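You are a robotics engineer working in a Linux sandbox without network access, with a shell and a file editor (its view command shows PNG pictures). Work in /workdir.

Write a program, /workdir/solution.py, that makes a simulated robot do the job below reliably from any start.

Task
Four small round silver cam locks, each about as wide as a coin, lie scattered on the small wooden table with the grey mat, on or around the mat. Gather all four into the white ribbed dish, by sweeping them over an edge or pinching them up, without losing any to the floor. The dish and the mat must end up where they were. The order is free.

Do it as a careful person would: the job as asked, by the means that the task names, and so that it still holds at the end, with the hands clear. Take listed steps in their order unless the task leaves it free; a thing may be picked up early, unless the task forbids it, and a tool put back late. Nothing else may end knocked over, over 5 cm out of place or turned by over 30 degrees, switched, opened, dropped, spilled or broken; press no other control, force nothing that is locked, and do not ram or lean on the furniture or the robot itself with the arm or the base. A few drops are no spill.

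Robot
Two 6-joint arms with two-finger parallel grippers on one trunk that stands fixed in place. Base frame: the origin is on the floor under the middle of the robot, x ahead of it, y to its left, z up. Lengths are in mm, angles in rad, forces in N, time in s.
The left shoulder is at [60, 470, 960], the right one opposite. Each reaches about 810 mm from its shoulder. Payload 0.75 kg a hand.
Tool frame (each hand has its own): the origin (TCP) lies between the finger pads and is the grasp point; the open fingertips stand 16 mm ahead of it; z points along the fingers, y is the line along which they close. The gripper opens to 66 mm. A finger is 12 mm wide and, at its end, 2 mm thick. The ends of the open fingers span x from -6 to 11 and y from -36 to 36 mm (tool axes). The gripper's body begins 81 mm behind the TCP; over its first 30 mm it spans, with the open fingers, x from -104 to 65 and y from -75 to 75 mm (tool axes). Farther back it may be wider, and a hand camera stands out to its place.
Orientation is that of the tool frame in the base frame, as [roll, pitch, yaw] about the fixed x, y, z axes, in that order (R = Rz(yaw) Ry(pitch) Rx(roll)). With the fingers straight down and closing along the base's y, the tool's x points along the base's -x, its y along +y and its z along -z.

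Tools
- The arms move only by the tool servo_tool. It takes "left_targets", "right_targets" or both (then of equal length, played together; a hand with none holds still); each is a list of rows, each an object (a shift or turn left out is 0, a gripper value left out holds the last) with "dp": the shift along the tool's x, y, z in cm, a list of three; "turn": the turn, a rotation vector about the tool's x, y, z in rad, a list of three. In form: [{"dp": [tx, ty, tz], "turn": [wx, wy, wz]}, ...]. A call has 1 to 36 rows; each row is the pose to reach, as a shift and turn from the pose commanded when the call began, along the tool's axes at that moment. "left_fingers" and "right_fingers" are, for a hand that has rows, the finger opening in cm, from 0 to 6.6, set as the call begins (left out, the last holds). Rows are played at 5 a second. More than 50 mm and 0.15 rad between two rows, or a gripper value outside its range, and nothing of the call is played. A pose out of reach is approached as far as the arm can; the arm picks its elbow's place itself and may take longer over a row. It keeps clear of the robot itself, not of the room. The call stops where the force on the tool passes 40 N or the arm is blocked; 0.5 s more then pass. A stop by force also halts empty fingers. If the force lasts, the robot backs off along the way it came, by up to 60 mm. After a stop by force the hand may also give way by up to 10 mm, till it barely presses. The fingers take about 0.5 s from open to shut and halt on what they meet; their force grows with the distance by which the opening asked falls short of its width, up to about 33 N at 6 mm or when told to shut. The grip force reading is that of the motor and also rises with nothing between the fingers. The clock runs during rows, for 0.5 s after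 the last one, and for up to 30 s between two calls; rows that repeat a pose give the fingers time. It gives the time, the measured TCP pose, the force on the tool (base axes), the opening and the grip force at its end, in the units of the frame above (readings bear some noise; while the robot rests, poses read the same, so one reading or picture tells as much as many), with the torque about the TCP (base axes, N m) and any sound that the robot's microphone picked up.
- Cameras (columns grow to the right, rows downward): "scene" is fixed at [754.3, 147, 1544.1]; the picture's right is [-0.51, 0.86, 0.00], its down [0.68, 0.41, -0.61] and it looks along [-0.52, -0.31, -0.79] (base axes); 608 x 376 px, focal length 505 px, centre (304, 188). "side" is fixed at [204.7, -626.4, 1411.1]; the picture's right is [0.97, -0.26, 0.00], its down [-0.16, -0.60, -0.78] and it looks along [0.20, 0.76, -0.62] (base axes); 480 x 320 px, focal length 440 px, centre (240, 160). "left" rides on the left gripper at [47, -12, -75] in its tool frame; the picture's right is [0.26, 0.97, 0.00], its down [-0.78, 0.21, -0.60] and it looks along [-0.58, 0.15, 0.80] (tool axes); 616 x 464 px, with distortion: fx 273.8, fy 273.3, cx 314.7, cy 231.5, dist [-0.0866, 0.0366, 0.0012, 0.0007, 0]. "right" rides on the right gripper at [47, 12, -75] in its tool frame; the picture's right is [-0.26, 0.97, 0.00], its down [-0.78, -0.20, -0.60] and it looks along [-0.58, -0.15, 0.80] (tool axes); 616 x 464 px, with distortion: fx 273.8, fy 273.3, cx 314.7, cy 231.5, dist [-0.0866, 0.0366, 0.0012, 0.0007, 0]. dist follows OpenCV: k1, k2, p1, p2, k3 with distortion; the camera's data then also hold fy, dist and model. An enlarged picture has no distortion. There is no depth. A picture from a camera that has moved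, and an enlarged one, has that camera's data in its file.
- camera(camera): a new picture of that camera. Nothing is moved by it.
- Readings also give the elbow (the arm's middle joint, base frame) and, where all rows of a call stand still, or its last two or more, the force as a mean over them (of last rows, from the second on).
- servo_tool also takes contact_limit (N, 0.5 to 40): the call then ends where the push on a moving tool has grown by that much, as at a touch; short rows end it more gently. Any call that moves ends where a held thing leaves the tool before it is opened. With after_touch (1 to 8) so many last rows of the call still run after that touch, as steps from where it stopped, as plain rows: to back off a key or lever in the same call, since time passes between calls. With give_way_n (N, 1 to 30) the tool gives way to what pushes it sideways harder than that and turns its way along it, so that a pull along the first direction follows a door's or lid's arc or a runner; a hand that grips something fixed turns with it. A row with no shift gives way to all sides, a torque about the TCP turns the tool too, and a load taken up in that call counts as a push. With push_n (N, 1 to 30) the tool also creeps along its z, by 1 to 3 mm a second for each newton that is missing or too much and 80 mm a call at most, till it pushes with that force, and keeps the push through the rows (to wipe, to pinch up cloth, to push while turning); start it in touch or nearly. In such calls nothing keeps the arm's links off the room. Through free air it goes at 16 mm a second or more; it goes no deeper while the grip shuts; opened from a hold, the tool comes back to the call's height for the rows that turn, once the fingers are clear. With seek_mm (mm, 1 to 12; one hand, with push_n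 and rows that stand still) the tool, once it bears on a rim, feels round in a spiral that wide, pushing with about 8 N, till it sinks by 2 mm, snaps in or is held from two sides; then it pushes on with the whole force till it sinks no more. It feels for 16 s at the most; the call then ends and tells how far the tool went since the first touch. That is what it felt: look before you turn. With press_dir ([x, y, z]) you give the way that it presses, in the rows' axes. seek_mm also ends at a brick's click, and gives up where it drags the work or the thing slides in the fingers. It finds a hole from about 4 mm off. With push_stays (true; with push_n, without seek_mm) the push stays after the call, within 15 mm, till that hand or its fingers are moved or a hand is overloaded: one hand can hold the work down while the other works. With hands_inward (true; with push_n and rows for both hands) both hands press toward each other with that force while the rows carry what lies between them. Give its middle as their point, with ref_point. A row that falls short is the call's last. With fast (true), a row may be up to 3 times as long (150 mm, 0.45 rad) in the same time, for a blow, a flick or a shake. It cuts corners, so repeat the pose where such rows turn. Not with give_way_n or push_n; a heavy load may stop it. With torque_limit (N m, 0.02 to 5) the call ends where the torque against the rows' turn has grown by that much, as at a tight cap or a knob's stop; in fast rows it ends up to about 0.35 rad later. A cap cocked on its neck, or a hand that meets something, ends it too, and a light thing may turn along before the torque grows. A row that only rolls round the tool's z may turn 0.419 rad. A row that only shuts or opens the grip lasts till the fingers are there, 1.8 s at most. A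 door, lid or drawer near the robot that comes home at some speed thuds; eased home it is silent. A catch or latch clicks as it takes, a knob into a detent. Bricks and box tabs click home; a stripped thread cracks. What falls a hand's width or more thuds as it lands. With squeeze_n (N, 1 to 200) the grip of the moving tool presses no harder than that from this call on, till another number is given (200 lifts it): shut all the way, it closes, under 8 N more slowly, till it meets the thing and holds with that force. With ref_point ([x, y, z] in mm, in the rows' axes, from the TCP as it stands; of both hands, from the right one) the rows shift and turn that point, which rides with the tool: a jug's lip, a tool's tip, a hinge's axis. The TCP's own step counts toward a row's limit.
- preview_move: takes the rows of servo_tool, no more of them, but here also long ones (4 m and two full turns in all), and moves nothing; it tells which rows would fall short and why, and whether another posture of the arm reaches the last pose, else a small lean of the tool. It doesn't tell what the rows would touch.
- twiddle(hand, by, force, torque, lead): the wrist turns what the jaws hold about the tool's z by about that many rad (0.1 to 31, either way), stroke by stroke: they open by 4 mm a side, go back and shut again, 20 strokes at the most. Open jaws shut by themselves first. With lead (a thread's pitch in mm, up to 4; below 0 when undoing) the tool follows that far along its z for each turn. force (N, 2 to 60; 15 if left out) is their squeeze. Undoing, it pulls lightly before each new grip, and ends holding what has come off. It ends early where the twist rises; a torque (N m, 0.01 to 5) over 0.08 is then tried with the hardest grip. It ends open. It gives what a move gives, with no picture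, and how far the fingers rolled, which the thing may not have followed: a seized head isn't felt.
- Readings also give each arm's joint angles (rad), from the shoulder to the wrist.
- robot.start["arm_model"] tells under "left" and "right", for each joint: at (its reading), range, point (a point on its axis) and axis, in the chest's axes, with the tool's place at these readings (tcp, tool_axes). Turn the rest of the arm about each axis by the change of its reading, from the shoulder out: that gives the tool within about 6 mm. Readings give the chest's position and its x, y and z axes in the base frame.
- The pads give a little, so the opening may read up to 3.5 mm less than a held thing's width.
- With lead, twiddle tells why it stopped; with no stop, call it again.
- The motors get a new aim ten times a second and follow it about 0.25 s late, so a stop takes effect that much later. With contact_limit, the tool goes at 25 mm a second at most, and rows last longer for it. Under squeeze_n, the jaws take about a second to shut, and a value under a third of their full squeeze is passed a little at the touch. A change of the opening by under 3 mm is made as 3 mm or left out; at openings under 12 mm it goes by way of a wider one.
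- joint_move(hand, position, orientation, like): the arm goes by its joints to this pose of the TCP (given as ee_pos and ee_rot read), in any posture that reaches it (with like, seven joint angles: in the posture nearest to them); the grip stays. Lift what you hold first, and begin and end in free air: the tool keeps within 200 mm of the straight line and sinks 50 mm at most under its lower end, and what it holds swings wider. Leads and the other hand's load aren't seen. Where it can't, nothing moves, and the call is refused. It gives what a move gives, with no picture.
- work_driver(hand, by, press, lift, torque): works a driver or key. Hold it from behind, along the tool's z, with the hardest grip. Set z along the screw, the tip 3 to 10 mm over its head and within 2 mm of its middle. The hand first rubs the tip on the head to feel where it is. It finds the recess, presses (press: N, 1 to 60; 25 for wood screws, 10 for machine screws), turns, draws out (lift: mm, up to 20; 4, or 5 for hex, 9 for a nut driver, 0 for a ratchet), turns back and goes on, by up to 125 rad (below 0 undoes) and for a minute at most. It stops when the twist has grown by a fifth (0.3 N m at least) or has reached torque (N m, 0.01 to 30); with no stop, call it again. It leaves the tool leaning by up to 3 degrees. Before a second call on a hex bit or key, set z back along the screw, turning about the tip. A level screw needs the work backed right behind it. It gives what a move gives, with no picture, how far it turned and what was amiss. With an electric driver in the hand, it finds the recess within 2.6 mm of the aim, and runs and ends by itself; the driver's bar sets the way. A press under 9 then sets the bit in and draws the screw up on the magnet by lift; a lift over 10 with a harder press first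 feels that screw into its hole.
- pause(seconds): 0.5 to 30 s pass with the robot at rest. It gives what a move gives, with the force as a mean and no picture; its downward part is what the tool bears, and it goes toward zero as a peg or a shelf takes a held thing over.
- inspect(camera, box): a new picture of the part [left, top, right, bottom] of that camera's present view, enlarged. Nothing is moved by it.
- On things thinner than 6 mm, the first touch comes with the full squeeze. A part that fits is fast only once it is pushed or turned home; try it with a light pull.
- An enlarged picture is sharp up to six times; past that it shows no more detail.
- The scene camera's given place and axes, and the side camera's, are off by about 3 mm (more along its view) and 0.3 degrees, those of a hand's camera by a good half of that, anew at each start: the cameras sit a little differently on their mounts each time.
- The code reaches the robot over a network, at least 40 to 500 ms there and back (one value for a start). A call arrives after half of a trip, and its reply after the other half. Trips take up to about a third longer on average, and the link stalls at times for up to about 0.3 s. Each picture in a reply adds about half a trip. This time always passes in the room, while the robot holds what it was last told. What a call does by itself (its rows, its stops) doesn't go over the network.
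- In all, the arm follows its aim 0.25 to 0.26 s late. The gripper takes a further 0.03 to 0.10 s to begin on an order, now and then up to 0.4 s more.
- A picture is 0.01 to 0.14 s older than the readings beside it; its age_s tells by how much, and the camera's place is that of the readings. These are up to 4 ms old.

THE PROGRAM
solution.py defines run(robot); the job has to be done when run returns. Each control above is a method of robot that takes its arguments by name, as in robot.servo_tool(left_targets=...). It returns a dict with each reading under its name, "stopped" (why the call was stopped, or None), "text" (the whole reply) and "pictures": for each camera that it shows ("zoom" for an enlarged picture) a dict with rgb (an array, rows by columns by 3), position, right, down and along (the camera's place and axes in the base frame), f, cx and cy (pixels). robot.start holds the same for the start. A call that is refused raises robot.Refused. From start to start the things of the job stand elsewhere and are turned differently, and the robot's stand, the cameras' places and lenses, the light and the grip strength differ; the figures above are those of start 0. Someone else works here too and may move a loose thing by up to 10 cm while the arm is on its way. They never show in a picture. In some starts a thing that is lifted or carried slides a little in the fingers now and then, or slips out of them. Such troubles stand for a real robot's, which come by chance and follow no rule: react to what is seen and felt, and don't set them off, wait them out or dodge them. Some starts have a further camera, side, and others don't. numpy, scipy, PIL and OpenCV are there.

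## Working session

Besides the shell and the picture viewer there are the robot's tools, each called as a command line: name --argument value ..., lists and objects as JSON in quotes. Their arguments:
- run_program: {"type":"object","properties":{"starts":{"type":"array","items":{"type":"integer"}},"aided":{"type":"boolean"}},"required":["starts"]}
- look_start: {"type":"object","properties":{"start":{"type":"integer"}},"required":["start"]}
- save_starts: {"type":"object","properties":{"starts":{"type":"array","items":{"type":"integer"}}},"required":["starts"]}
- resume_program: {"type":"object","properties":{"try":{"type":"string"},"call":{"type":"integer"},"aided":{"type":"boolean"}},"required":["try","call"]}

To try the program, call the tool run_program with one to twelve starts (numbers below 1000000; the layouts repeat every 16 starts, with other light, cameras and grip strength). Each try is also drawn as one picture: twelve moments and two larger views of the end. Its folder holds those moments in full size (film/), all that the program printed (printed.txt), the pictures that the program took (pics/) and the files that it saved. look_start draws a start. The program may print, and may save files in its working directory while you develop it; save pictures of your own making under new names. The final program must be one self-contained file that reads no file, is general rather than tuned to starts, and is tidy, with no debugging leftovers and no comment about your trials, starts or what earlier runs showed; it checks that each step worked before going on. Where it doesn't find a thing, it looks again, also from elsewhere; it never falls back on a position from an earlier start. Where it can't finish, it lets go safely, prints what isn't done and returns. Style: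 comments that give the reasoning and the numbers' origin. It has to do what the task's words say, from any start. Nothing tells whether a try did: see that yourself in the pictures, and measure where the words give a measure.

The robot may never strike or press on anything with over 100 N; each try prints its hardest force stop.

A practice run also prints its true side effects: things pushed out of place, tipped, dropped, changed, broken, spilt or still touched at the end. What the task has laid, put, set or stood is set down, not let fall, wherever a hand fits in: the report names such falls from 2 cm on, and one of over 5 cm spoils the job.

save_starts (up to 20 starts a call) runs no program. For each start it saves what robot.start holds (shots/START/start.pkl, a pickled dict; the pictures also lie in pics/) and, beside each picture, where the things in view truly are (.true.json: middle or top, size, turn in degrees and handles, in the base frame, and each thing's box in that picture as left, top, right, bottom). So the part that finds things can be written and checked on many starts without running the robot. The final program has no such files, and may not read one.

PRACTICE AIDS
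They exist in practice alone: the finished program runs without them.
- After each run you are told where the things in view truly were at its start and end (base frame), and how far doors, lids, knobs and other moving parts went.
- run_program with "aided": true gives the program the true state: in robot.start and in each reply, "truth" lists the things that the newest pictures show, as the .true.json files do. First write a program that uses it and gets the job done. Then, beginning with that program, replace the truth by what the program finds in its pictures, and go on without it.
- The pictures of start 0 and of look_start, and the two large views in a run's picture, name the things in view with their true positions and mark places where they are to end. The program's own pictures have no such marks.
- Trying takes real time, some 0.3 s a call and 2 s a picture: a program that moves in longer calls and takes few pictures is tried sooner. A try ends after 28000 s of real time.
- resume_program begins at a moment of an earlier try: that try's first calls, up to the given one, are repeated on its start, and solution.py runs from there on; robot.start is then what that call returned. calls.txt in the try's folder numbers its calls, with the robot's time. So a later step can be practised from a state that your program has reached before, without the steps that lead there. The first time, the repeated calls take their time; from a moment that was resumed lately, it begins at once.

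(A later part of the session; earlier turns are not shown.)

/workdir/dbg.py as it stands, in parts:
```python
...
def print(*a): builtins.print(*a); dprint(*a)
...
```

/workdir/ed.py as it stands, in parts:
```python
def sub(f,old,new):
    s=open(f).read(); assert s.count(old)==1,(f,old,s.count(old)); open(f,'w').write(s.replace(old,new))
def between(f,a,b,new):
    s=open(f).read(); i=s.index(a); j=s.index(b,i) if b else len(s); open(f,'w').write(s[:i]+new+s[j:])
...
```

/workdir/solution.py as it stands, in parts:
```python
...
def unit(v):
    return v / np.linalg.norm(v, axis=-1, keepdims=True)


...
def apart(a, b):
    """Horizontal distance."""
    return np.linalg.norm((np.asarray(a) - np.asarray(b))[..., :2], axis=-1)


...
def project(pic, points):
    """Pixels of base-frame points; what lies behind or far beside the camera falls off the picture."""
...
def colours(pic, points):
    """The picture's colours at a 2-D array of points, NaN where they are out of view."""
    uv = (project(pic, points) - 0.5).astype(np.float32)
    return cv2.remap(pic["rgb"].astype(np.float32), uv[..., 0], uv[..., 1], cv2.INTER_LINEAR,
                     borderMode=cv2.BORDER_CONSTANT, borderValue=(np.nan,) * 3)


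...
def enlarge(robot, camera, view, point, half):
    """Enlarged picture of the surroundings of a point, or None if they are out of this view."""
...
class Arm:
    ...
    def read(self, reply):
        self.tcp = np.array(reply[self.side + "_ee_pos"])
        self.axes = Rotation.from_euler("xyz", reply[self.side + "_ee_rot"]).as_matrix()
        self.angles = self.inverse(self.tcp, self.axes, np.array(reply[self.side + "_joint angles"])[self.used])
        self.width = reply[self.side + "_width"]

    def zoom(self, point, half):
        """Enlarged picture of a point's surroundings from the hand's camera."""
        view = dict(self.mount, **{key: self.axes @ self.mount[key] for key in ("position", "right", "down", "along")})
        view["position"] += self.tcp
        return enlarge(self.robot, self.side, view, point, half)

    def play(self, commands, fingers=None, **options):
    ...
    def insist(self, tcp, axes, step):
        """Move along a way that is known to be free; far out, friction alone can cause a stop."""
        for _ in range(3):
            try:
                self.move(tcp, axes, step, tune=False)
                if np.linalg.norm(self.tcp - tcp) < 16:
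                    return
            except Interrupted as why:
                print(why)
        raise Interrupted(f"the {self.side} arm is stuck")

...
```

save_starts --starts '[3001,3002,3003,3004,3005,3006,3007,3008,3009,3010,3011,3012,3013,3014,3015,3016]'

```text
shots/3001: start.pkl, pics/000_scene.true.json, pics/000_right.true.json, pics/000_left.true.json, pics/000_side.true.json
shots/3002: start.pkl, pics/000_scene.true.json, pics/000_right.true.json, pics/000_left.true.json, pics/000_side.true.json
shots/3003: start.pkl, pics/000_scene.true.json, pics/000_right.true.json, pics/000_left.true.json, pics/000_side.true.json
shots/3004: start.pkl, pics/000_scene.true.json, pics/000_right.true.json, pics/000_left.true.json, pics/000_side.true.json
shots/3005: start.pkl, pics/000_scene.true.json, pics/000_right.true.json, pics/000_left.true.json, pics/000_side.true.json
shots/3006: start.pkl, pics/000_scene.true.json, pics/000_right.true.json, pics/000_left.true.json, pics/000_side.true.json
shots/3007: start.pkl, pics/000_scene.true.json, pics/000_right.true.json, pics/000_left.true.json, pics/000_side.true.json
shots/3008: start.pkl, pics/000_scene.true.json, pics/000_right.true.json, pics/000_left.true.json, pics/000_side.true.json
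shots/3009: start.pkl, pics/000_scene.true.json, pics/000_right.true.json, pics/000_left.true.json, pics/000_side.true.json
shots/3010: start.pkl, pics/000_scene.true.json, pics/000_right.true.json, pics/000_left.true.json, pics/000_side.true.json
shots/3011: start.pkl, pics/000_scene.true.json, pics/000_right.true.json, pics/000_left.true.json, pics/000_side.true.json
shots/3012: start.pkl, pics/000_scene.true.json, pics/000_right.true.json, pics/000_left.true.json, pics/000_side.true.json
shots/3013: start.pkl, pics/000_scene.true.json, pics/000_right.true.json, pics/000_left.true.json, pics/000_side.true.json
shots/3014: start.pkl, pics/000_scene.true.json, pics/000_right.true.json, pics/000_left.true.json, pics/000_side.true.json
shots/3015: start.pkl, pics/000_scene.true.json, pics/000_right.true.json, pics/000_left.true.json, pics/000_side.true.json
shots/3016: start.pkl, pics/000_scene.true.json, pics/000_right.true.json, pics/000_left.true.json, pics/000_side.true.json
```

```bash
cd /workdir && cat > t40.py <<'EOF'
import pickle, sys, numpy as np, cv2
import solution as S
from scipy.spatial.transform import Rotation
starts=[3013,3014,3015,3001,3002,3003]
rows=[]
for s in starts:
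    st=pickle.load(open(f'shots/{s}/start.pkl','rb'))
    tiles=[]
    for side in ('left','right'):
        pic=st['pictures'][side]
        tcp=np.array(st[side+'_ee_pos']); ax=Rotation.from_euler('xyz',st[side+'_ee_rot']).as_matrix()
        w=st[side+'_width']
        print(s,side,w,np.round((pic['position']-tcp)@ax,2),np.round(pic['along']@ax,4),pic['f'],pic['cx'],pic['cy'])
        for sg in (-1,1):
            pts=np.array([[S.TIP_REAR,sg*w/2,16],[S.TIP_FRONT,sg*w/2,16],[S.TIP_FRONT,sg*(w/2+2),16],[S.TIP_REAR,sg*(w/2+2),16]])
            uv=S.project(pic,tcp+pts@ax.T)
            c=uv.mean(0).round().astype(int)
            H=30;K=5
            crop=pic['rgb'][c[1]-H:c[1]+H,c[0]-H:c[0]+H]
            crop=cv2.resize(crop,None,fx=K,fy=K,interpolation=cv2.INTER_CUBIC)
            crop=(255*(crop/255.)**0.6).astype(np.uint8)
            q=((uv-(c-H))*K).astype(np.int32)
            cv2.polylines(crop,[q],True,(255,0,0),1)
            cv2.putText(crop,f'{s} {side}',(3,14),0,0.5,(0,0,255),1)
            tiles.append(crop)
    rows.append(np.hstack(tiles))
cv2.imwrite('v/tips1.png',np.vstack(rows[:3])[...,::-1])
cv2.imwrite('v/tips2.png',np.vstack(rows[3:])[...,::-1])
EOF
python t40.py
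```

```text
3013 left 65.9 [ 47.16 -11.98 -75.46] [-0.577   0.154   0.8022] 273.8 314.7 231.5
3013 right 65.9 [ 46.53  13.31 -76.18] [-0.5758 -0.1515  0.8034] 273.8 314.7 231.5
3014 left 66.1 [ 46.63 -12.46 -75.1 ] [-0.5773  0.1497  0.8028] 273.8 314.7 231.5
3014 right 66.1 [ 46.26  12.27 -76.2 ] [-0.5765 -0.1543  0.8025] 273.8 314.7 231.5
3015 left 66.0 [ 47.26 -11.78 -75.49] [-0.5754  0.1533  0.8034] 273.8 314.7 231.5
3015 right 66.0 [ 46.8   13.08 -75.93] [-0.5761 -0.1522  0.803 ] 273.8 314.7 231.5
3001 left 66.0 [ 46.81 -12.48 -75.21] [-0.5778  0.1525  0.8018] 273.8 314.7 231.5
3001 right 66.0 [ 46.38  12.32 -76.27] [-0.5775 -0.1526  0.8021] 273.8 314.7 231.5
3002 left 66.0 [ 46.42 -12.48 -75.29] [-0.5766  0.1511  0.8028] 273.8 314.7 231.5
3002 right 66.0 [ 46.47  12.07 -75.68] [-0.5767 -0.154   0.8023] 273.8 314.7 231.5
3003 left 66.0 [ 47.45 -13.33 -75.09] [-0.5782  0.1547  0.8011] 273.8 314.7 231.5
3003 right 66.0 [ 47.51  11.67 -76.2 ] [-0.5784 -0.1506  0.8018] 273.8 314.7 231.5
```

View /workdir/v/tips1.png

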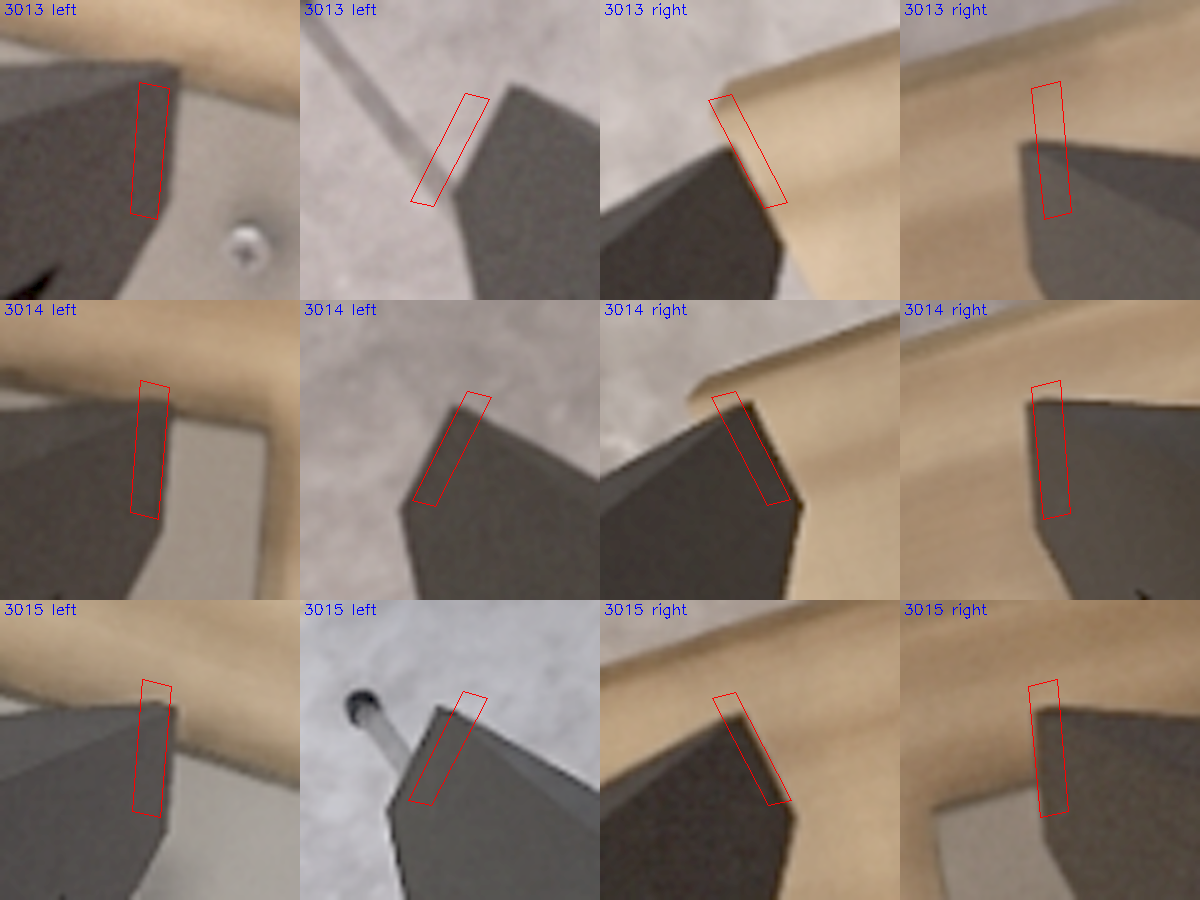

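```bash
cd /workdir && cat > t41.py <<'EOF'
# subpixel silhouette lines of the fingertips in all start pictures; corners in normalised camera terms
import pickle, glob, numpy as np, cv2
import solution as S
from scipy.spatial.transform import Rotation
def mount(st,side):
    pic=dict(st['pictures'][side]); tcp=np.array(st[side+'_ee_pos']); ax=Rotation.from_euler('xyz',st[side+'_ee_rot']).as_matrix()
    pic['position']=pic['position']-tcp
    for k in ('position','right','down','along'): pic[k]=pic[k]@ax
    return pic
if __name__=='__main__':
    acc={}
    for f in sorted(glob.glob('shots/*/start.pkl')):
        st=pickle.load(open(f,'rb'))
        for side in ('left','right'):
            m=mount(st,side)
            g=np.log(m['rgb'].astype(float).sum(-1)+30)
            acc.setdefault(side,[]).append(g)
    out=[]
    for side in acc:
        med=np.median(acc[side],0)
        im=np.clip((med-4.6)/(6.5-4.6),0,1)*255
        im=cv2.resize(im[170:330,150:480].astype(np.uint8),None,fx=4,fy=4,interpolation=cv2.INTER_CUBIC)
        im=cv2.cvtColor(im,cv2.COLOR_GRAY2BGR)
        m=mount(st,side)
        for sg in (-1,1):
            for pl,col in (([[9.5+0.29*20,33+2+8,-4],[9.5,35,16],[9.5,33,16],[-0.5,33,16],[-0.5-0.37*20,33,-4]],(0,0,255)),([[9.5+0.29*20,33,-4],[9.5,33,16]],(0,255,0))):
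                uv=S.project(m,np.array(pl)*(1,sg,1))
                cv2.polylines(im,[((uv-(150,170))*4*16).astype(np.int32)],False,col,1,cv2.LINE_AA,4)
        out.append(im)
    cv2.imwrite('v/tips_mean.png',np.vstack(out)); print(len(acc['left']))
EOF
python t41.py
```

```text
60
```

View /workdir/v/tips_mean.png

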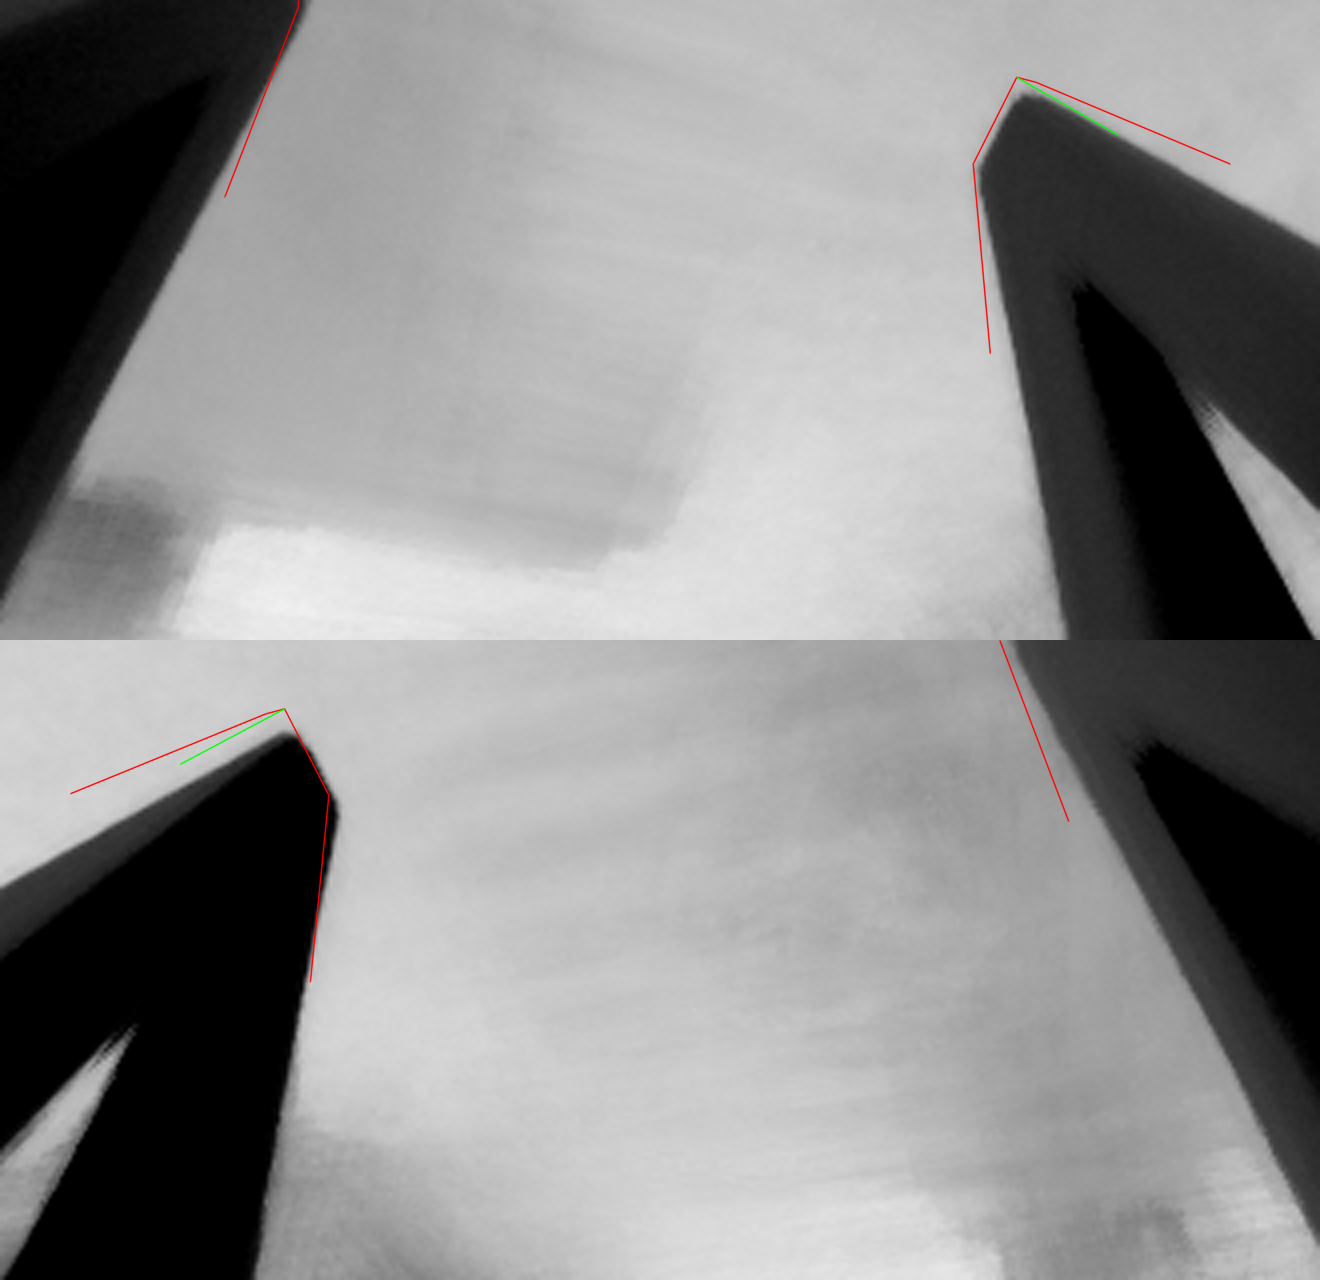

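```bash
cd /workdir && cat > t42.py <<'EOF'
import pickle, glob, numpy as np, cv2
import solution as S
from t41 import mount
from scipy.optimize import least_squares
def outline(p,w,n=9):
    ZT,XR,XF,sr,sy,sf,y0=p
    P=[];N=[]
    t=np.linspace(0.15,0.85,n)[:,None]
    for sg in (-1,1):
        c=np.array([[XR+sr*14,w/2+y0+sy*14,ZT-14],[XR,w/2+y0,ZT],[XF,w/2+y0,ZT],[XF-sf*14,w/2+y0,ZT-14]])*(1,sg,1)
        for a,b in zip(c[:-1],c[1:]):
            P.append(a+t*(b-a)); N.append(np.tile(sg*S.unit(b-a),(n,1)))
    return np.vstack(P),np.vstack(N)
def normals(m,P,D): return S.unit(np.cross(D,P-m['position']))
def coarse(m,p,w):
    P,D=outline(p,w,5); N=normals(m,P,D)
    g=np.arange(-7,7.1,0.5); sh=np.stack(np.meshgrid(g,g,g),-1).reshape(-1,1,3)
    f=lambda s: np.log(S.colours(m,P+s*0.6*N-sh).sum(-1)+30)
    c=np.clip(f(1)-f(-1),-0.3,0.3).mean(1)
    return sh[abs(c).argmax(),0],c[abs(c).argmax()]
p=np.array([16,8.3,-1.0,0.29,0.15,0.3,0.0])
data=[]
for f in sorted(glob.glob('shots/*/start.pkl')):
    st=pickle.load(open(f,'rb'))
    for side in ('left','right'):
        data.append([f.split('/')[1],side,mount(st,side),66.0,None])
for d in data:
    d[4],c=coarse(d[2],p,d[3]); d.append(c)
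print(np.round(np.percentile([d[5] for d in data],[0,5,50,100]),2))
sign=np.sign(np.median([d[5] for d in data]))
for it in range(4):
    obs=[]
    for d in data:
        m=d[2]; P,D=outline(p,d[3]); N=normals(m,P,D)*sign
        o=np.arange(-1.5,1.51,0.1)
        pts=P[:,None]+o[:,None]*N[:,None]-d[4]
        g=S.colours(m,pts).sum(-1); dg=np.maximum(np.diff(g,axis=1),0); dg=np.maximum(dg-0.4*dg.max(1,keepdims=True),0)
        off=(dg*(o[1:]+o[:-1])/2).sum(1)/(dg.sum(1)+1e-9)
        obs.append(P+off[:,None]*N-d[4])     # a point on the sight of each edge
    def res(x):
        pp=np.r_[x[:6],0]; r=[]
        P,D=outline(pp,66.0)
        for k,(d,q) in enumerate(zip(data,obs)):
            sh=x[6+3*k:9+3*k]; N=S.unit(np.cross(D,P-sh-d[2]['position']))
            r.append(((q-(P-sh))*N).sum(1)/0.1); r.append(sh/1.7)
        return np.concatenate(r)
    x0=np.r_[p[:6],np.concatenate([d[4] for d in data])]
    fit=least_squares(res,x0,loss='soft_l1',max_nfev=12)
    p=np.r_[fit.x[:6],0]
    for k,d in enumerate(data): d[4]=fit.x[6+3*k:9+3*k]
    print(it,np.round(p,3),np.median(abs(fit.fun))*0.1)
sh=np.array([d[4] for d in data])
for i,side in enumerate(('left','right')): print(side,sh[i::2].mean(0).round(2),sh[i::2].std(0).round(2),abs(sh[i::2]).max(0).round(1))
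for d in data:
    if d[0].startswith('30') : print(d[0],d[1],d[4].round(1),round(d[5],2))
pickle.dump({(d[0],d[1]):d[4] for d in data},open('cam_err.pkl','wb'))
EOF
time python t42.py
```

```text
[-0.3  -0.3  -0.3  -0.29]
0 [16.02   8.151 -2.209 -0.406  2.883  0.193  0.   ] 0.0701489411056761
1 [15.471  8.813 -1.51   0.152  0.637  0.195  0.   ] 0.07421377586125298
2 [15.388  8.993 -1.419  0.069  0.92   0.194  0.   ] 0.07359304083056321
3 [15.388  8.989 -1.42   0.109  0.773  0.194  0.   ] 0.07401062567788162
left [-0.08 -0.08 -0.43] [1.39 1.2  1.77] [3.8 3.8 3.9]
right [ 0.13 -0.25  0.38] [1.73 1.3  1.71] [3.9 3.1 4.5]
3001 left [-1.9  0.5 -0.7] -0.3
3001 right [ 0.5 -0.7  2.2] -0.3
3002 left [-2.4  0.8  0.1] -0.3
3002 right [-0.5  0.   0.5] -0.3
3003 left [ 1.9  2.1 -3.8] -0.3
3003 right [-1.7  0.4  1.2] -0.3
3004 left [-0.3  0.9  0.5] -0.3
3004 right [ 3.1 -0.1 -1.4] -0.3
3005 left [ 0.5 -0.  -0.1] -0.3
3005 right [ 2.7 -0.1  0.4] -0.3
3006 left [-1.2 -1.1 -0.1] -0.3
3006 right [ 3.2  0.7 -1.1] -0.3
3007 left [-0.1 -0.7 -1.4] -0.3
3007 right [ 3.3  0.7 -2.5] -0.3
3008 left [-1.  -0.8  0.1] -0.3
3008 right [-2.6  1.1 -1. ] -0.3
3009 left [2.5 0.4 1.1] -0.3
3009 right [-0.6 -0.4  2.5] -0.3
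3010 left [ 1.   0.4 -1.6] -0.3
3010 right [-1.  -1.7  2.9] -0.3
3011 left [ 1.3 -2.5 -2.2] -0.3
3011 right [ 2.4  2.  -2.3] -0.3
3012 left [-0.5  0.3  0.1] -0.3
3012 right [ 0.8 -1.  -0.5] -0.3
3013 left [-3.8 -1.3  2.1] -0.3
3013 right [ 2.7  1.5 -0. ] -0.3
3014 left [ 0.8  0.1 -1.9] -0.3
3014 right [ 0.8  0.1 -2.5] -0.3
3015 left [ 1.7  0.1 -3.4] -0.3
3015 right [ 0.5 -0.  -0.1] -0.3
3016 left [-0.3 -0.4 -0.4] -0.3
3016 right [-0.   0.6 -0.7] -0.3
real	0m49.283s
user	0m54.905s
sys	0m3.031s
```

```bash
cd /workdir && cp -r src src_bak_v1 && cat ed.py build.sh && grep -n "TIP_\|4\.5" src/*.py && sed -n 1,60p src/d_arm.py
```

```text
def sub(f,old,new):
    s=open(f).read(); assert s.count(old)==1,(f,old,s.count(old)); open(f,'w').write(s.replace(old,new))
def between(f,a,b,new):
    s=open(f).read(); i=s.index(a); j=s.index(b,i) if b else len(s); open(f,'w').write(s[:i]+new+s[j:])
H,V,C,A,P,J=['src/'+n+'.py' for n in 'a_head b_vision c_locks d_arm e_plan f_job'.split()]
#!/bin/bash
# build.sh [dbg.py ...]: concatenates src into main.py, and into solution.py (with wrappers, or else without the notes)
cd /workdir; cat src/[a-y]_*.py > main.py
if [ -n "$1" ]; then cat main.py $@ > solution.py; else grep -v '^ *note(' main.py > solution.py; fi
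src/e_plan.py:5:TIP_Z, TIP_REAR, TIP_FRONT = 16.0, 9.5, -0.5  # a fingertip's edge in tool axes; +x is the camera's side
src/e_plan.py:20:        front, rear = max(TIP_FRONT - 0.37 * back, -27), min(TIP_REAR + 0.29 * back, 29)
src/e_plan.py:22:        points += [(x, side * y, TIP_Z - back) for x in (front, rear) for side in (-1, 1)
src/e_plan.py:32:    at = along_sight(arm.mount, arm.mount["position"] + sights @ arm.axes, TIP_Z)
src/e_plan.py:33:    return (at[..., 0] < TIP_REAR + 5) & (abs(at[..., 1]) > arm.width / 2 - 7)
src/e_plan.py:68:    across = 4.5 - 2.5 * lean         # leaning, the pad crosses the lock's side nearer to its front
src/e_plan.py:69:    corner = np.maximum((TIP_REAR - across) * lean, (TIP_FRONT - across) * lean)
src/e_plan.py:70:    return middle + UP * (corner - LOCK_HEIGHT / 2 + 1.3) - across * axes[..., 0] - TIP_Z * axes[..., 2]
src/e_plan.py:141:    return wall - axes @ (4.5, 0, TIP_Z - 9), axes      # 9 mm deep, the inner finger's flank still clears the rim
src/f_job.py:266:            arm.insist(at_height(arm.tcp, self.dish[2] + TRAVEL + TIP_Z + 5), arm.axes, 8)
src/f_job.py:294:        arm.move(tcp + (TRAVEL + TIP_Z) * UP, axes, 22, fingers=PINCH_OPENING)


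# --------------------------------------------------------------------------------------------- arm

WRIST_TO_TCP, ARM_LINK = 200.0, 303.0         # from the arm's model; upper arm and forearm are about equal
# How far a joint's command has to run ahead before friction lets the joint follow, for a falling
# and a rising angle. The shoulder's is the large one. These are first values; the moves tune them.
FIRST_LEAD = np.array([[-2.5, -50, -14, -4, -8, -4], [2.5, -5, 3, 4, 4, 4]]) / 1000
NO_MOVE = 0.0012                      # a joint's step that shifts the fingers by well under 1 mm
EMPTY, OVERFULL = 6.0, 21.0           # one lock between the fingers reads 10 to 19, as it is turned


class Interrupted(Exception):
    """A step did not go as planned; the job takes a new look at the table."""


def attitude(heading, tilt, bank=0.0):
    """Tool axes: fingers leaning by tilt toward heading and closing across it, camera behind them."""
    return Rotation.from_euler("xyz", [bank, np.pi - tilt, heading]).as_matrix()


def turn_between(start, end):
    """Rotation vector from one set of tool axes to another, in the former's axes."""
    return Rotation.from_matrix(start.T @ end).as_rotvec()


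def straight(start, end, step):
    """Poses (TCP, tool axes) from one to another, about step mm apart; a turn counts at 250 mm."""
    shift, turn = end[0] - start[0], turn_between(start[1], end[1])
    count = int(np.clip(np.ceil(max(np.linalg.norm(shift), 250 * np.linalg.norm(turn)) / step), 1, 28))
    return [(start[0] + part * shift, start[1] @ Rotation.from_rotvec(part * turn).as_matrix())
            for part in np.arange(1, count + 1) / count]


class Arm:
    """One arm, with straight moves that make up for the friction in its joints."""

    def __init__(self, robot, side):
        self.robot, self.side = robot, side
        model, chest = robot.start["arm_model"][side], np.array(robot.start["chest position"])
        self.used = [j for j, axis in enumerate(model["axis"]) if np.any(axis)]
        self.model_angles = np.array(model["at"])[self.used]
        self.pivots = np.array(model["point"])[self.used] + chest
        self.joint_axes = unit(np.array(model["axis"])[self.used])
        self.model_tcp = model["tcp"] + chest
        self.model_tool = Rotation.from_matrix(np.transpose(model["tool_axes"])).as_matrix()
        self.shoulder = self.pivots[1]
        self.lead = FIRST_LEAD.copy()
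        self.read(robot.start)
        self.command = self.first_angles = self.angles
        self.mount = dict(robot.start["pictures"][side])                # the hand's camera, in tool axes
        self.mount["position"] = self.mount["position"] - self.tcp
        for key in ("position", "right", "down", "along"):
            self.mount[key] = self.mount[key] @ self.axes

    def forward(self, angles):
        """The TCP, the tool's axes and the Jacobian at these joint angles."""
        turns = Rotation.from_rotvec(self.joint_axes * (angles - self.model_angles)[:, None]).as_matrix()
        frame, shift, pivots, axes = np.eye(3), np.zeros(3), [], []
        for turn, pivot, axis in zip(turns, self.pivots, self.joint_axes):
```

```bash
cd /workdir && cat dbg.py rs.py && grep -n "note(" src/*.py
```

```text
# ---- practice wrapper
import pickle
np.set_printoptions(suppress=True, linewidth=200, precision=1)
LOG = []
import builtins
DBG = open("dbg.txt", "w")
def dprint(*a): builtins.print(*a, file=DBG, flush=True)
def print(*a): builtins.print(*a); dprint(*a)
def note(*a):
    dprint("   #", *[("%.2f" % x if isinstance(x, float) else str(x).replace("array", "").replace("np.float64", "")) for x in a]); LOG.append(("note", a, None))
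class Spy:
    def __init__(s, robot):
        s.robot, s.start, s.Refused = robot, robot.start, robot.Refused; LOG.append(("start", None, robot.start)); s.n = 0
    def __getattr__(s, name):
        def call(**k):
            r = getattr(s.robot, name)(**k); s.n += 1
            LOG.append((name, {a: b for a, b in k.items() if "targets" not in a}, r))
            if "truth" in r and name == "inspect" and k["camera"] in ("left", "right"):
                t = sorted({(*o["centre"], o["tilt"]) for o in r["truth"] if o["name"] == "cam lock"})
                if t != getattr(Spy, "last", None): dprint("      truth", t); Spy.last = t
            odd = [l for l in r["text"].split("\n") if not l.startswith(("left_", "right_", "clock", "chest", "stops so far", "left joints", "right joints"))]
            if name in ("servo_tool", "joint_move") and (odd or r.get("stopped")): dprint("TEXT", odd, r.get("stopped"))
            return r
        return call
_follow = Arm.follow
ARMS = {}
def follow(self, poses, *a, **k):
    tcp, axes = poses[-1]; ARMS[self.side] = self
    try:
        _follow(self, poses, *a, **k)
    finally:
        r = [e[2] for e in LOG if e[2] and 'left_force' in e[2]][-1]; d = level(self.bearing(self.tcp)); B = np.array([d, np.cross(UP, d), UP])
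        dprint("[%d] t%.1f %s to" % (self.robot.n, r["clock"], self.side[0]), np.round(tcp), "miss rtz", B @ (self.tcp - tcp), "rot %.1f" % np.degrees(np.linalg.norm(turn_between(axes, self.axes))),
              "q4 %.2f" % self.angles[2], "F", np.round(B @ r[self.side + "_force"]), "w", self.width, "lead", np.round((self.command - self.angles) * 1e3).astype(int))
Arm.follow = follow
_run = run
def run(robot):
    try:
        _run(Spy(robot))
    finally:
        for a in ARMS.values(): dprint("LEADS", a.side, np.round(a.lead * 1e3).astype(int).tolist())
        pickle.dump(LOG, open("log.pkl", "wb"))
# run summary: rs.py dirs
import sys,re
for d in sys.argv[1:]:
    print('==',d); truth=''
    for l in open(d+'/dbg.txt').read().split('\n'):
        if l.startswith('      truth'): truth=l[12:]; continue
        if l.startswith('[') or l.startswith('LEADS') or not l or l=='drop': continue
        if l.startswith('   # '):
            w=l.split()
            if w[1]=='chosen': print('   ',re.sub(r'\.\d+','',' '.join(w[2:])),end=''); shown=False
            elif w[1]=='miss': print(' m',re.sub(r' +',' ',l[10:].strip()),end='')
            elif w[1]=='rim': print(' rim',w[2],'tilt',w[-1][:-3],end='')
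            elif w[1]=='release': print(' drop',w[-1])
            elif w[1] in('DROP','aside'): print(' ',l[5:],end='')
            elif w[1]=='searched': print('    S',re.sub(r'[ ()]+',' ',l[14:]))
            elif w[1]=='lock':
                if float(w[2])<0.7: print(' weak',w[2],end='')
                if not shown and abs(float(re.findall(r'-?[\d.]+',l)[-1]))<.8: print(' LYING',end=''); shown=True
            continue
        print('  !',l[:150])
src/f_job.py:51:        note("dish", dish.share, dish.centre)
src/f_job.py:74:            note("inside", dish.share, [(place.round(), round(lock.match, 2)) for place, lock in zip(seen, locks)])
src/f_job.py:105:        note("hand error", dish.share, np.degrees(turn.as_rotvec()))
src/f_job.py:131:        note("locks", [(lock.middle.round(), round(lock.match, 2)) for lock in self.locks])
src/f_job.py:146:            note("searched", tiles[0], [(lock.middle.round(), round(lock.match, 2)) for lock in self.locks])
src/f_job.py:153:        note("lock", seen.match, seen.middle, seen.middle - lock.middle, seen.axis)
src/f_job.py:164:        note("rim", dish.share, centre, np.degrees(dish.lean.as_rotvec()), np.degrees(np.arcsin(-arm.axes[2, 0])))
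src/f_job.py:198:        note("lock", seen[0].match, seen[0].middle, seen[0].middle - lock.middle, seen[0].axis)
src/f_job.py:222:            note("miss", miss)
src/f_job.py:251:        note("release", arm.tcp + arm.axes @ held.middle - centre, (arm.tcp + laden_hull(held) @ arm.axes.T)[:, 2].min() - centre[2] + DISH_DEPTH)
src/f_job.py:259:        note("aside", tcp, np.degrees(np.arcsin(-axes[2, 0])))
src/f_job.py:270:        note("chosen", arm.side, lock.middle, np.degrees(np.arcsin(-axes[2, 0])))
src/f_job.py:293:        note("slide", arm.side, self.dish, place)
src/f_job.py:300:            note("wall", arm.width)
```

```bash
cd /workdir && python - <<'EOF'
from ed import *
sub(P,"TIP_Z, TIP_REAR, TIP_FRONT = 16.0, 9.5, -0.5  # a fingertip's edge in tool axes; +x is the camera's side\n","")
sub(A,"# How far a joint's command has to run","""# A fingertip's edge in tool axes, from its outline in the hands' pictures; +x is the camera's side.
TIP_Z, TIP_REAR, TIP_MIDDLE, TIP_FRONT = 15.5, 9.0, 3.8, -1.4
# How far a joint's command has to run""")
sub(A,'''class Arm:
''','''def mounting_error(pic, opening):
    """How far a hand's camera sits from its given place, by where it shows the black fingertips.

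    The picture is in tool axes. The error is up to 5 mm, which is as much as a pinch forgives.
    """
    corners = np.array([(TIP_REAR + 4, 2, -14), (TIP_REAR, 0, 0), (TIP_FRONT, 0, 0), (TIP_FRONT - 2.7, 0, -14)])
    corners += (0, opening / 2, TIP_Z)                  # the outline of a finger's last 14 mm
    fingers = np.array([corners, corners[::-1] * (1, -1, 1)])
    edges = np.diff(fingers, axis=1)
    points = fingers[:, :-1] + np.linspace(0.15, 0.85, 6)[:, None, None, None] * edges
    outward = unit(np.cross(points - pic["position"], edges))
    error = np.zeros(3)
    for step in (1.0, 0.25):
        errors = error + step * (np.array(list(np.ndindex(15, 15, 15))) - 7)
        beside, finger = (colours(pic, (points + side * step * outward).reshape(-1, 3) - errors[:, None]).sum(-1) + 30
                          for side in (1, -1))
        contrast = np.nan_to_num(1 - finger / beside).mean(1)
        error = errors[contrast.argmax()]
    return error * (contrast.max() > 0.15)              # against a dark ground, the given place stands


class Arm:
''')
sub(A,'''            self.mount[key] = self.mount[key] @ self.axes

''','''            self.mount[key] = self.mount[key] @ self.axes
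        self.mount_error = mounting_error(self.mount, self.width)
        self.mount["position"] += self.mount_error

''')
sub(A,'''        return enlarge(self.robot, self.side, view, point, half)
''','''        pic = enlarge(self.robot, self.side, view, point, half)
        return pic and dict(pic, position=pic["position"] + self.axes @ self.mount_error)
''')
sub(A,'''                if np.linalg.norm(self.tcp - tcp) < 16:
                    return
''','''                if apart(self.tcp, tcp) < 16 and self.tcp[2] > tcp[2] - 16:     # too high does no harm
                    return
''')
sub(P,"    across = 4.5 - 2.5 * lean         # leaning, the pad crosses the lock's side nearer to its front\n",
      "    across = TIP_MIDDLE + 2 * lean    # a leaning pad still meets a lock that is short of its tip, but none beyond\n")
sub(P,"axes @ (4.5, 0, TIP_Z - 9), axes      # 9 mm deep, the inner finger's flank still clears the rim",
      "axes @ (TIP_MIDDLE, 0, TIP_Z - 9), axes     # 9 mm deep, the inner finger's flank clears the rim")
EOF
./build.sh && cat > t43.py <<'EOF'
import pickle, glob, time, numpy as np
import solution as S
from t41 import mount
ref=pickle.load(open('cam_err.pkl','rb'))
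src=open('solution.py').read()
d=[];t=time.time()
for f in sorted(glob.glob('shots/*/start.pkl')):
    st=pickle.load(open(f,'rb'))
    for side in ('left','right'):
        e=S.mounting_error(mount(st,side),st[side+'_width']); r=ref[f.split('/')[1],side]
        d.append(e-r)
        if abs(e-r).max()>0.6: print(f,side,e,r.round(1))
d=np.array(d); print(d.mean(0).round(2),d.std(0).round(2),abs(d).max(0).round(2),(time.time()-t)/len(d))
EOF
python t43.py; sed -i 's/^    return error \* (contrast.max() > 0.15)/    print("C",round(contrast.max(),2)); return error * (contrast.max() > 0.15)/' solution.py; python t43.py | grep '^C' | sort | uniq -c | head -8; ./build.sh
```

```text
shots/0/start.pkl right [-0.5  -0.25  1.25] [-0.4 -0.1  0.6]
shots/10/start.pkl left [0.   1.25 1.75] [0.1 1.1 1.1]
shots/100/start.pkl right [-1.25 -1.25  1.25] [-1.1 -1.1  0.6]
shots/103/start.pkl right [-0.75 -3.25  1.5 ] [-0.6 -3.1  0.7]
shots/104/start.pkl left [-0.5   0.75  1.  ] [-0.3  0.6  0.2]
shots/106/start.pkl right [ 0.75 -0.5   2.75] [ 0.7 -0.4  2.1]
shots/108/start.pkl left [-1.    0.75 -2.25] [-0.9  0.8 -3.2]
shots/108/start.pkl right [-1.75  0.5   0.  ] [-1.6  0.4 -0.8]
shots/109/start.pkl left [-0.5  0.5 -0.5] [-0.2  0.3 -1.4]
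shots/109/start.pkl right [ 1.75 -0.75 -1.25] [ 2.  -0.7 -2. ]
shots/11/start.pkl left [ 0.    0.25 -1.  ] [ 0.1  0.1 -1.7]
shots/11/start.pkl right [0.75 1.25 4.75] [1.  1.4 4. ]
shots/110/start.pkl right [-4.   -1.75  5.25] [-3.9 -1.6  4.5]
shots/12/start.pkl right [ 2.   0.5 -0.5] [ 2.1  0.6 -1.2]
shots/123456/start.pkl right [-0.5  -1.25 -1.  ] [-0.3 -1.1 -1.9]
shots/14/start.pkl right [-1.25  0.5   1.  ] [-1.   0.7  0.1]
shots/15/start.pkl left [ 0.75  1.75 -0.75] [ 0.9  1.6 -1.8]
shots/15/start.pkl right [-0.25  1.25  2.5 ] [-0.   1.2  1.9]
shots/2/start.pkl right [-0.75  0.5   0.75] [-0.5  0.6  0. ]
shots/21/start.pkl right [-0.25  0.    2.  ] [-0.3  0.   1.4]
shots/26/start.pkl left [-0.75 -1.25 -2.75] [-0.5 -1.4 -3.9]
shots/3/start.pkl right [-0.5 -1.   3. ] [-0.4 -1.   2.1]
shots/3001/start.pkl left [-2.   0.5  0. ] [-1.9  0.5 -0.7]
shots/3001/start.pkl right [ 0.25 -0.75  3.  ] [ 0.5 -0.7  2.2]
shots/3003/start.pkl left [ 1.5   2.25 -2.75] [ 1.9  2.1 -3.8]
shots/3004/start.pkl left [-0.5   1.    1.25] [-0.3  0.9  0.5]
shots/3004/start.pkl right [ 3.   -0.25 -0.75] [ 3.1 -0.1 -1.4]
shots/3006/start.pkl right [2.75 0.5  0.  ] [ 3.2  0.7 -1.1]
shots/3007/start.pkl left [-0.25 -0.5  -0.75] [-0.1 -0.7 -1.4]
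shots/3007/start.pkl right [ 3.    0.5  -1.75] [ 3.3  0.7 -2.5]
shots/3008/start.pkl left [-1.   -0.75  0.75] [-1.  -0.8  0.1]
shots/3008/start.pkl right [-2.75  1.    0.  ] [-2.6  1.1 -1. ]
shots/3010/start.pkl right [-1.25 -1.75  3.5 ] [-1.  -1.7  2.9]
shots/3012/start.pkl left [-0.5   0.5   0.75] [-0.5  0.3  0.1]
shots/3013/start.pkl left [-3.75 -1.25  2.75] [-3.8 -1.3  2.1]
shots/3015/start.pkl right [0.5 0.  0.5] [ 0.5 -0.  -0.1]
shots/3016/start.pkl left [-0.5  -0.25  0.5 ] [-0.3 -0.4 -0.4]
shots/3016/start.pkl right [-0.25  0.5   0.25] [-0.   0.6 -0.7]
shots/31337/start.pkl left [-0.5   1.5   0.75] [-0.3  1.3 -0.2]
shots/31337/start.pkl right [-3.5   0.    2.75] [-3.5  0.   1.9]
shots/42/start.pkl left [1.5 0.5 1. ] [1.8 0.5 0.4]
shots/42/start.pkl right [-0.25 -0.75  2.5 ] [-0.  -0.6  1.5]
shots/5/start.pkl left [-2.75 -1.    1.25] [-2.6 -1.1  0.6]
shots/5/start.pkl right [-2. -1.  4.] [-1.8 -0.8  2.9]
shots/500001/start.pkl left [-2.   -1.25  3.25] [-1.9 -1.3  2.6]
shots/500001/start.pkl right [-1.5   0.5   3.25] [-1.3  0.6  2.6]
shots/51/start.pkl right [ 1.25 -2.5  -2.  ] [ 1.3 -2.5 -2.7]
shots/6/start.pkl right [-0.5  -1.    0.25] [-0.4 -0.9 -0.5]
shots/74/start.pkl left [-0.5   0.5   0.25] [-0.3  0.4 -0.5]
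shots/74/start.pkl right [ 0.25 -1.25 -0.25] [ 0.4 -1.2 -0.9]
shots/777777/start.pkl left [-0.25 -2.    3.75] [-0.1 -2.   3.1]
shots/8/start.pkl right [-2.75 -2.75  2.75] [-2.7 -2.6  1.7]
shots/83/start.pkl left [-2.   0.  -0.5] [-2.  -0.  -1.1]
shots/83/start.pkl right [-3.   -0.5   3.25] [-3.1 -0.5  2.6]
shots/9/start.pkl left [ 0.25  0.5  -0.75] [ 0.5  0.4 -1.4]
shots/9/start.pkl right [-0.75 -2.5   2.  ] [-0.5 -2.4  0.8]
[-0.11  0.01  0.59] [0.12 0.1  0.23] [0.47 0.21 1.19] 0.04601704080899557
      2 C 0.35
      3 C 0.37
      4 C 0.38
      9 C 0.39
     10 C 0.4
      6 C 0.41
      9 C 0.42
     14 C 0.43
```

```bash
cd /workdir && python - <<'EOF'
from ed import *
sub(A,"np.array([(TIP_REAR + 4, 2, -14), (TIP_REAR, 0, 0), (TIP_FRONT, 0, 0), (TIP_FRONT - 2.7, 0, -14)])","np.array([(TIP_REAR + 2, 9, -14), (TIP_REAR, 0, 0), (TIP_FRONT, 0, 0), (TIP_FRONT - 2.7, 0, -14)])")
EOF
./build.sh; python t43.py | tail -1
sed -i 's|contrast = np.nan_to_num(1 - finger / beside).mean(1)|contrast = np.nan_to_num((beside - finger) / (beside + finger)).mean(1)|' src/d_arm.py; ./build.sh; python t43.py | tail -4;  sed -i 's/^    return error \* (contrast.max() > 0.15)/    print("C",round(contrast.max(),2)); return error * (contrast.max() > 0.15)/' solution.py; python t43.py | grep '^C' | sort | uniq -c | head -4; ./build.sh
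```

```text
[-0.11  0.02  0.58] [0.09 0.09 0.22] [0.29 0.21 1.19] 0.043859599033991496
shots/8/start.pkl right [-2.75 -2.75  2.75] [-2.7 -2.6  1.7]
shots/9/start.pkl left [ 0.25  0.5  -0.5 ] [ 0.5  0.4 -1.4]
shots/9/start.pkl right [-0.75 -2.5   2.  ] [-0.5 -2.4  0.8]
[-0.1   0.01  0.6 ] [0.09 0.09 0.23] [0.29 0.21 1.19] 0.048689260085423784
      1 C 0.23
      5 C 0.24
      5 C 0.25
      5 C 0.26
```

```bash
cd /workdir && python - <<'EOF'
from ed import *
between(A,"        beside, finger = (colours","\n\nclass Arm:",'''        beside, finger = (colours(pic, (points + side * step * outward).reshape(-1, 3) - errors[:, None])
                          for side in (1, -1))
        contrast = np.nan_to_num(beside - finger).mean((1, 2)) / pic["rgb"].mean()
        error = errors[contrast.argmax()]
    return error * (contrast.max() > 0.15)              # against a dark ground, the given place stands
''')
EOF
./build.sh; python t43.py | tail -4;  sed -i 's/^    return error \* (contrast.max() > 0.15)/    print("C",round(contrast.max(),2)); return error * (contrast.max() > 0.15)/' solution.py; python t43.py | grep '^C' | sort | uniq -c | head -4; ./build.sh; grep -n -A22 "^def mounting_error" solution.py
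```

```text
shots/14/start.pkl right [-1.25  0.5   0.75] [-1.   0.7  0.1]
shots/3006/start.pkl right [ 3.   0.5 -0.5] [ 3.2  0.7 -1.1]
shots/3008/start.pkl right [-2.75  0.75  0.  ] [-2.6  1.1 -1. ]
[-0.01 -0.    0.19] [0.1  0.09 0.21] [0.29 0.37 0.96] 0.030202490091323853
      1 C 0.38
      1 C 0.39
      2 C 0.4
      2 C 0.41
433:def mounting_error(pic, opening):
434-    """How far a hand's camera sits from its given place, by where it shows the black fingertips.
435-
436-    The picture is in tool axes. The error is up to 5 mm, which is as much as a pinch forgives.
437-    """
438-    corners = np.array([(TIP_REAR + 2, 9, -14), (TIP_REAR, 0, 0), (TIP_FRONT, 0, 0), (TIP_FRONT - 2.7, 0, -14)])
439-    corners += (0, opening / 2, TIP_Z)                  # the outline of a finger's last 14 mm
440-    fingers = np.array([corners, corners[::-1] * (1, -1, 1)])
441-    edges = np.diff(fingers, axis=1)
442-    points = fingers[:, :-1] + np.linspace(0.15, 0.85, 6)[:, None, None, None] * edges
443-    outward = unit(np.cross(points - pic["position"], edges))
444-    error = np.zeros(3)
445-    for step in (1.0, 0.25):
446-        errors = error + step * (np.array(list(np.ndindex(15, 15, 15))) - 7)
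447-        beside, finger = (colours(pic, (points + side * step * outward).reshape(-1, 3) - errors[:, None])
448-                          for side in (1, -1))
449-        contrast = np.nan_to_num(beside - finger).mean((1, 2)) / pic["rgb"].mean()
450-        error = errors[contrast.argmax()]
451-    return error * (contrast.max() > 0.15)              # against a dark ground, the given place stands
452-
453-
454-class Arm:
455-    """One arm, with straight moves that make up for the friction in its joints."""
```

```bash
cd /workdir && ./build.sh dbg.py
```

```text
(no output)
```

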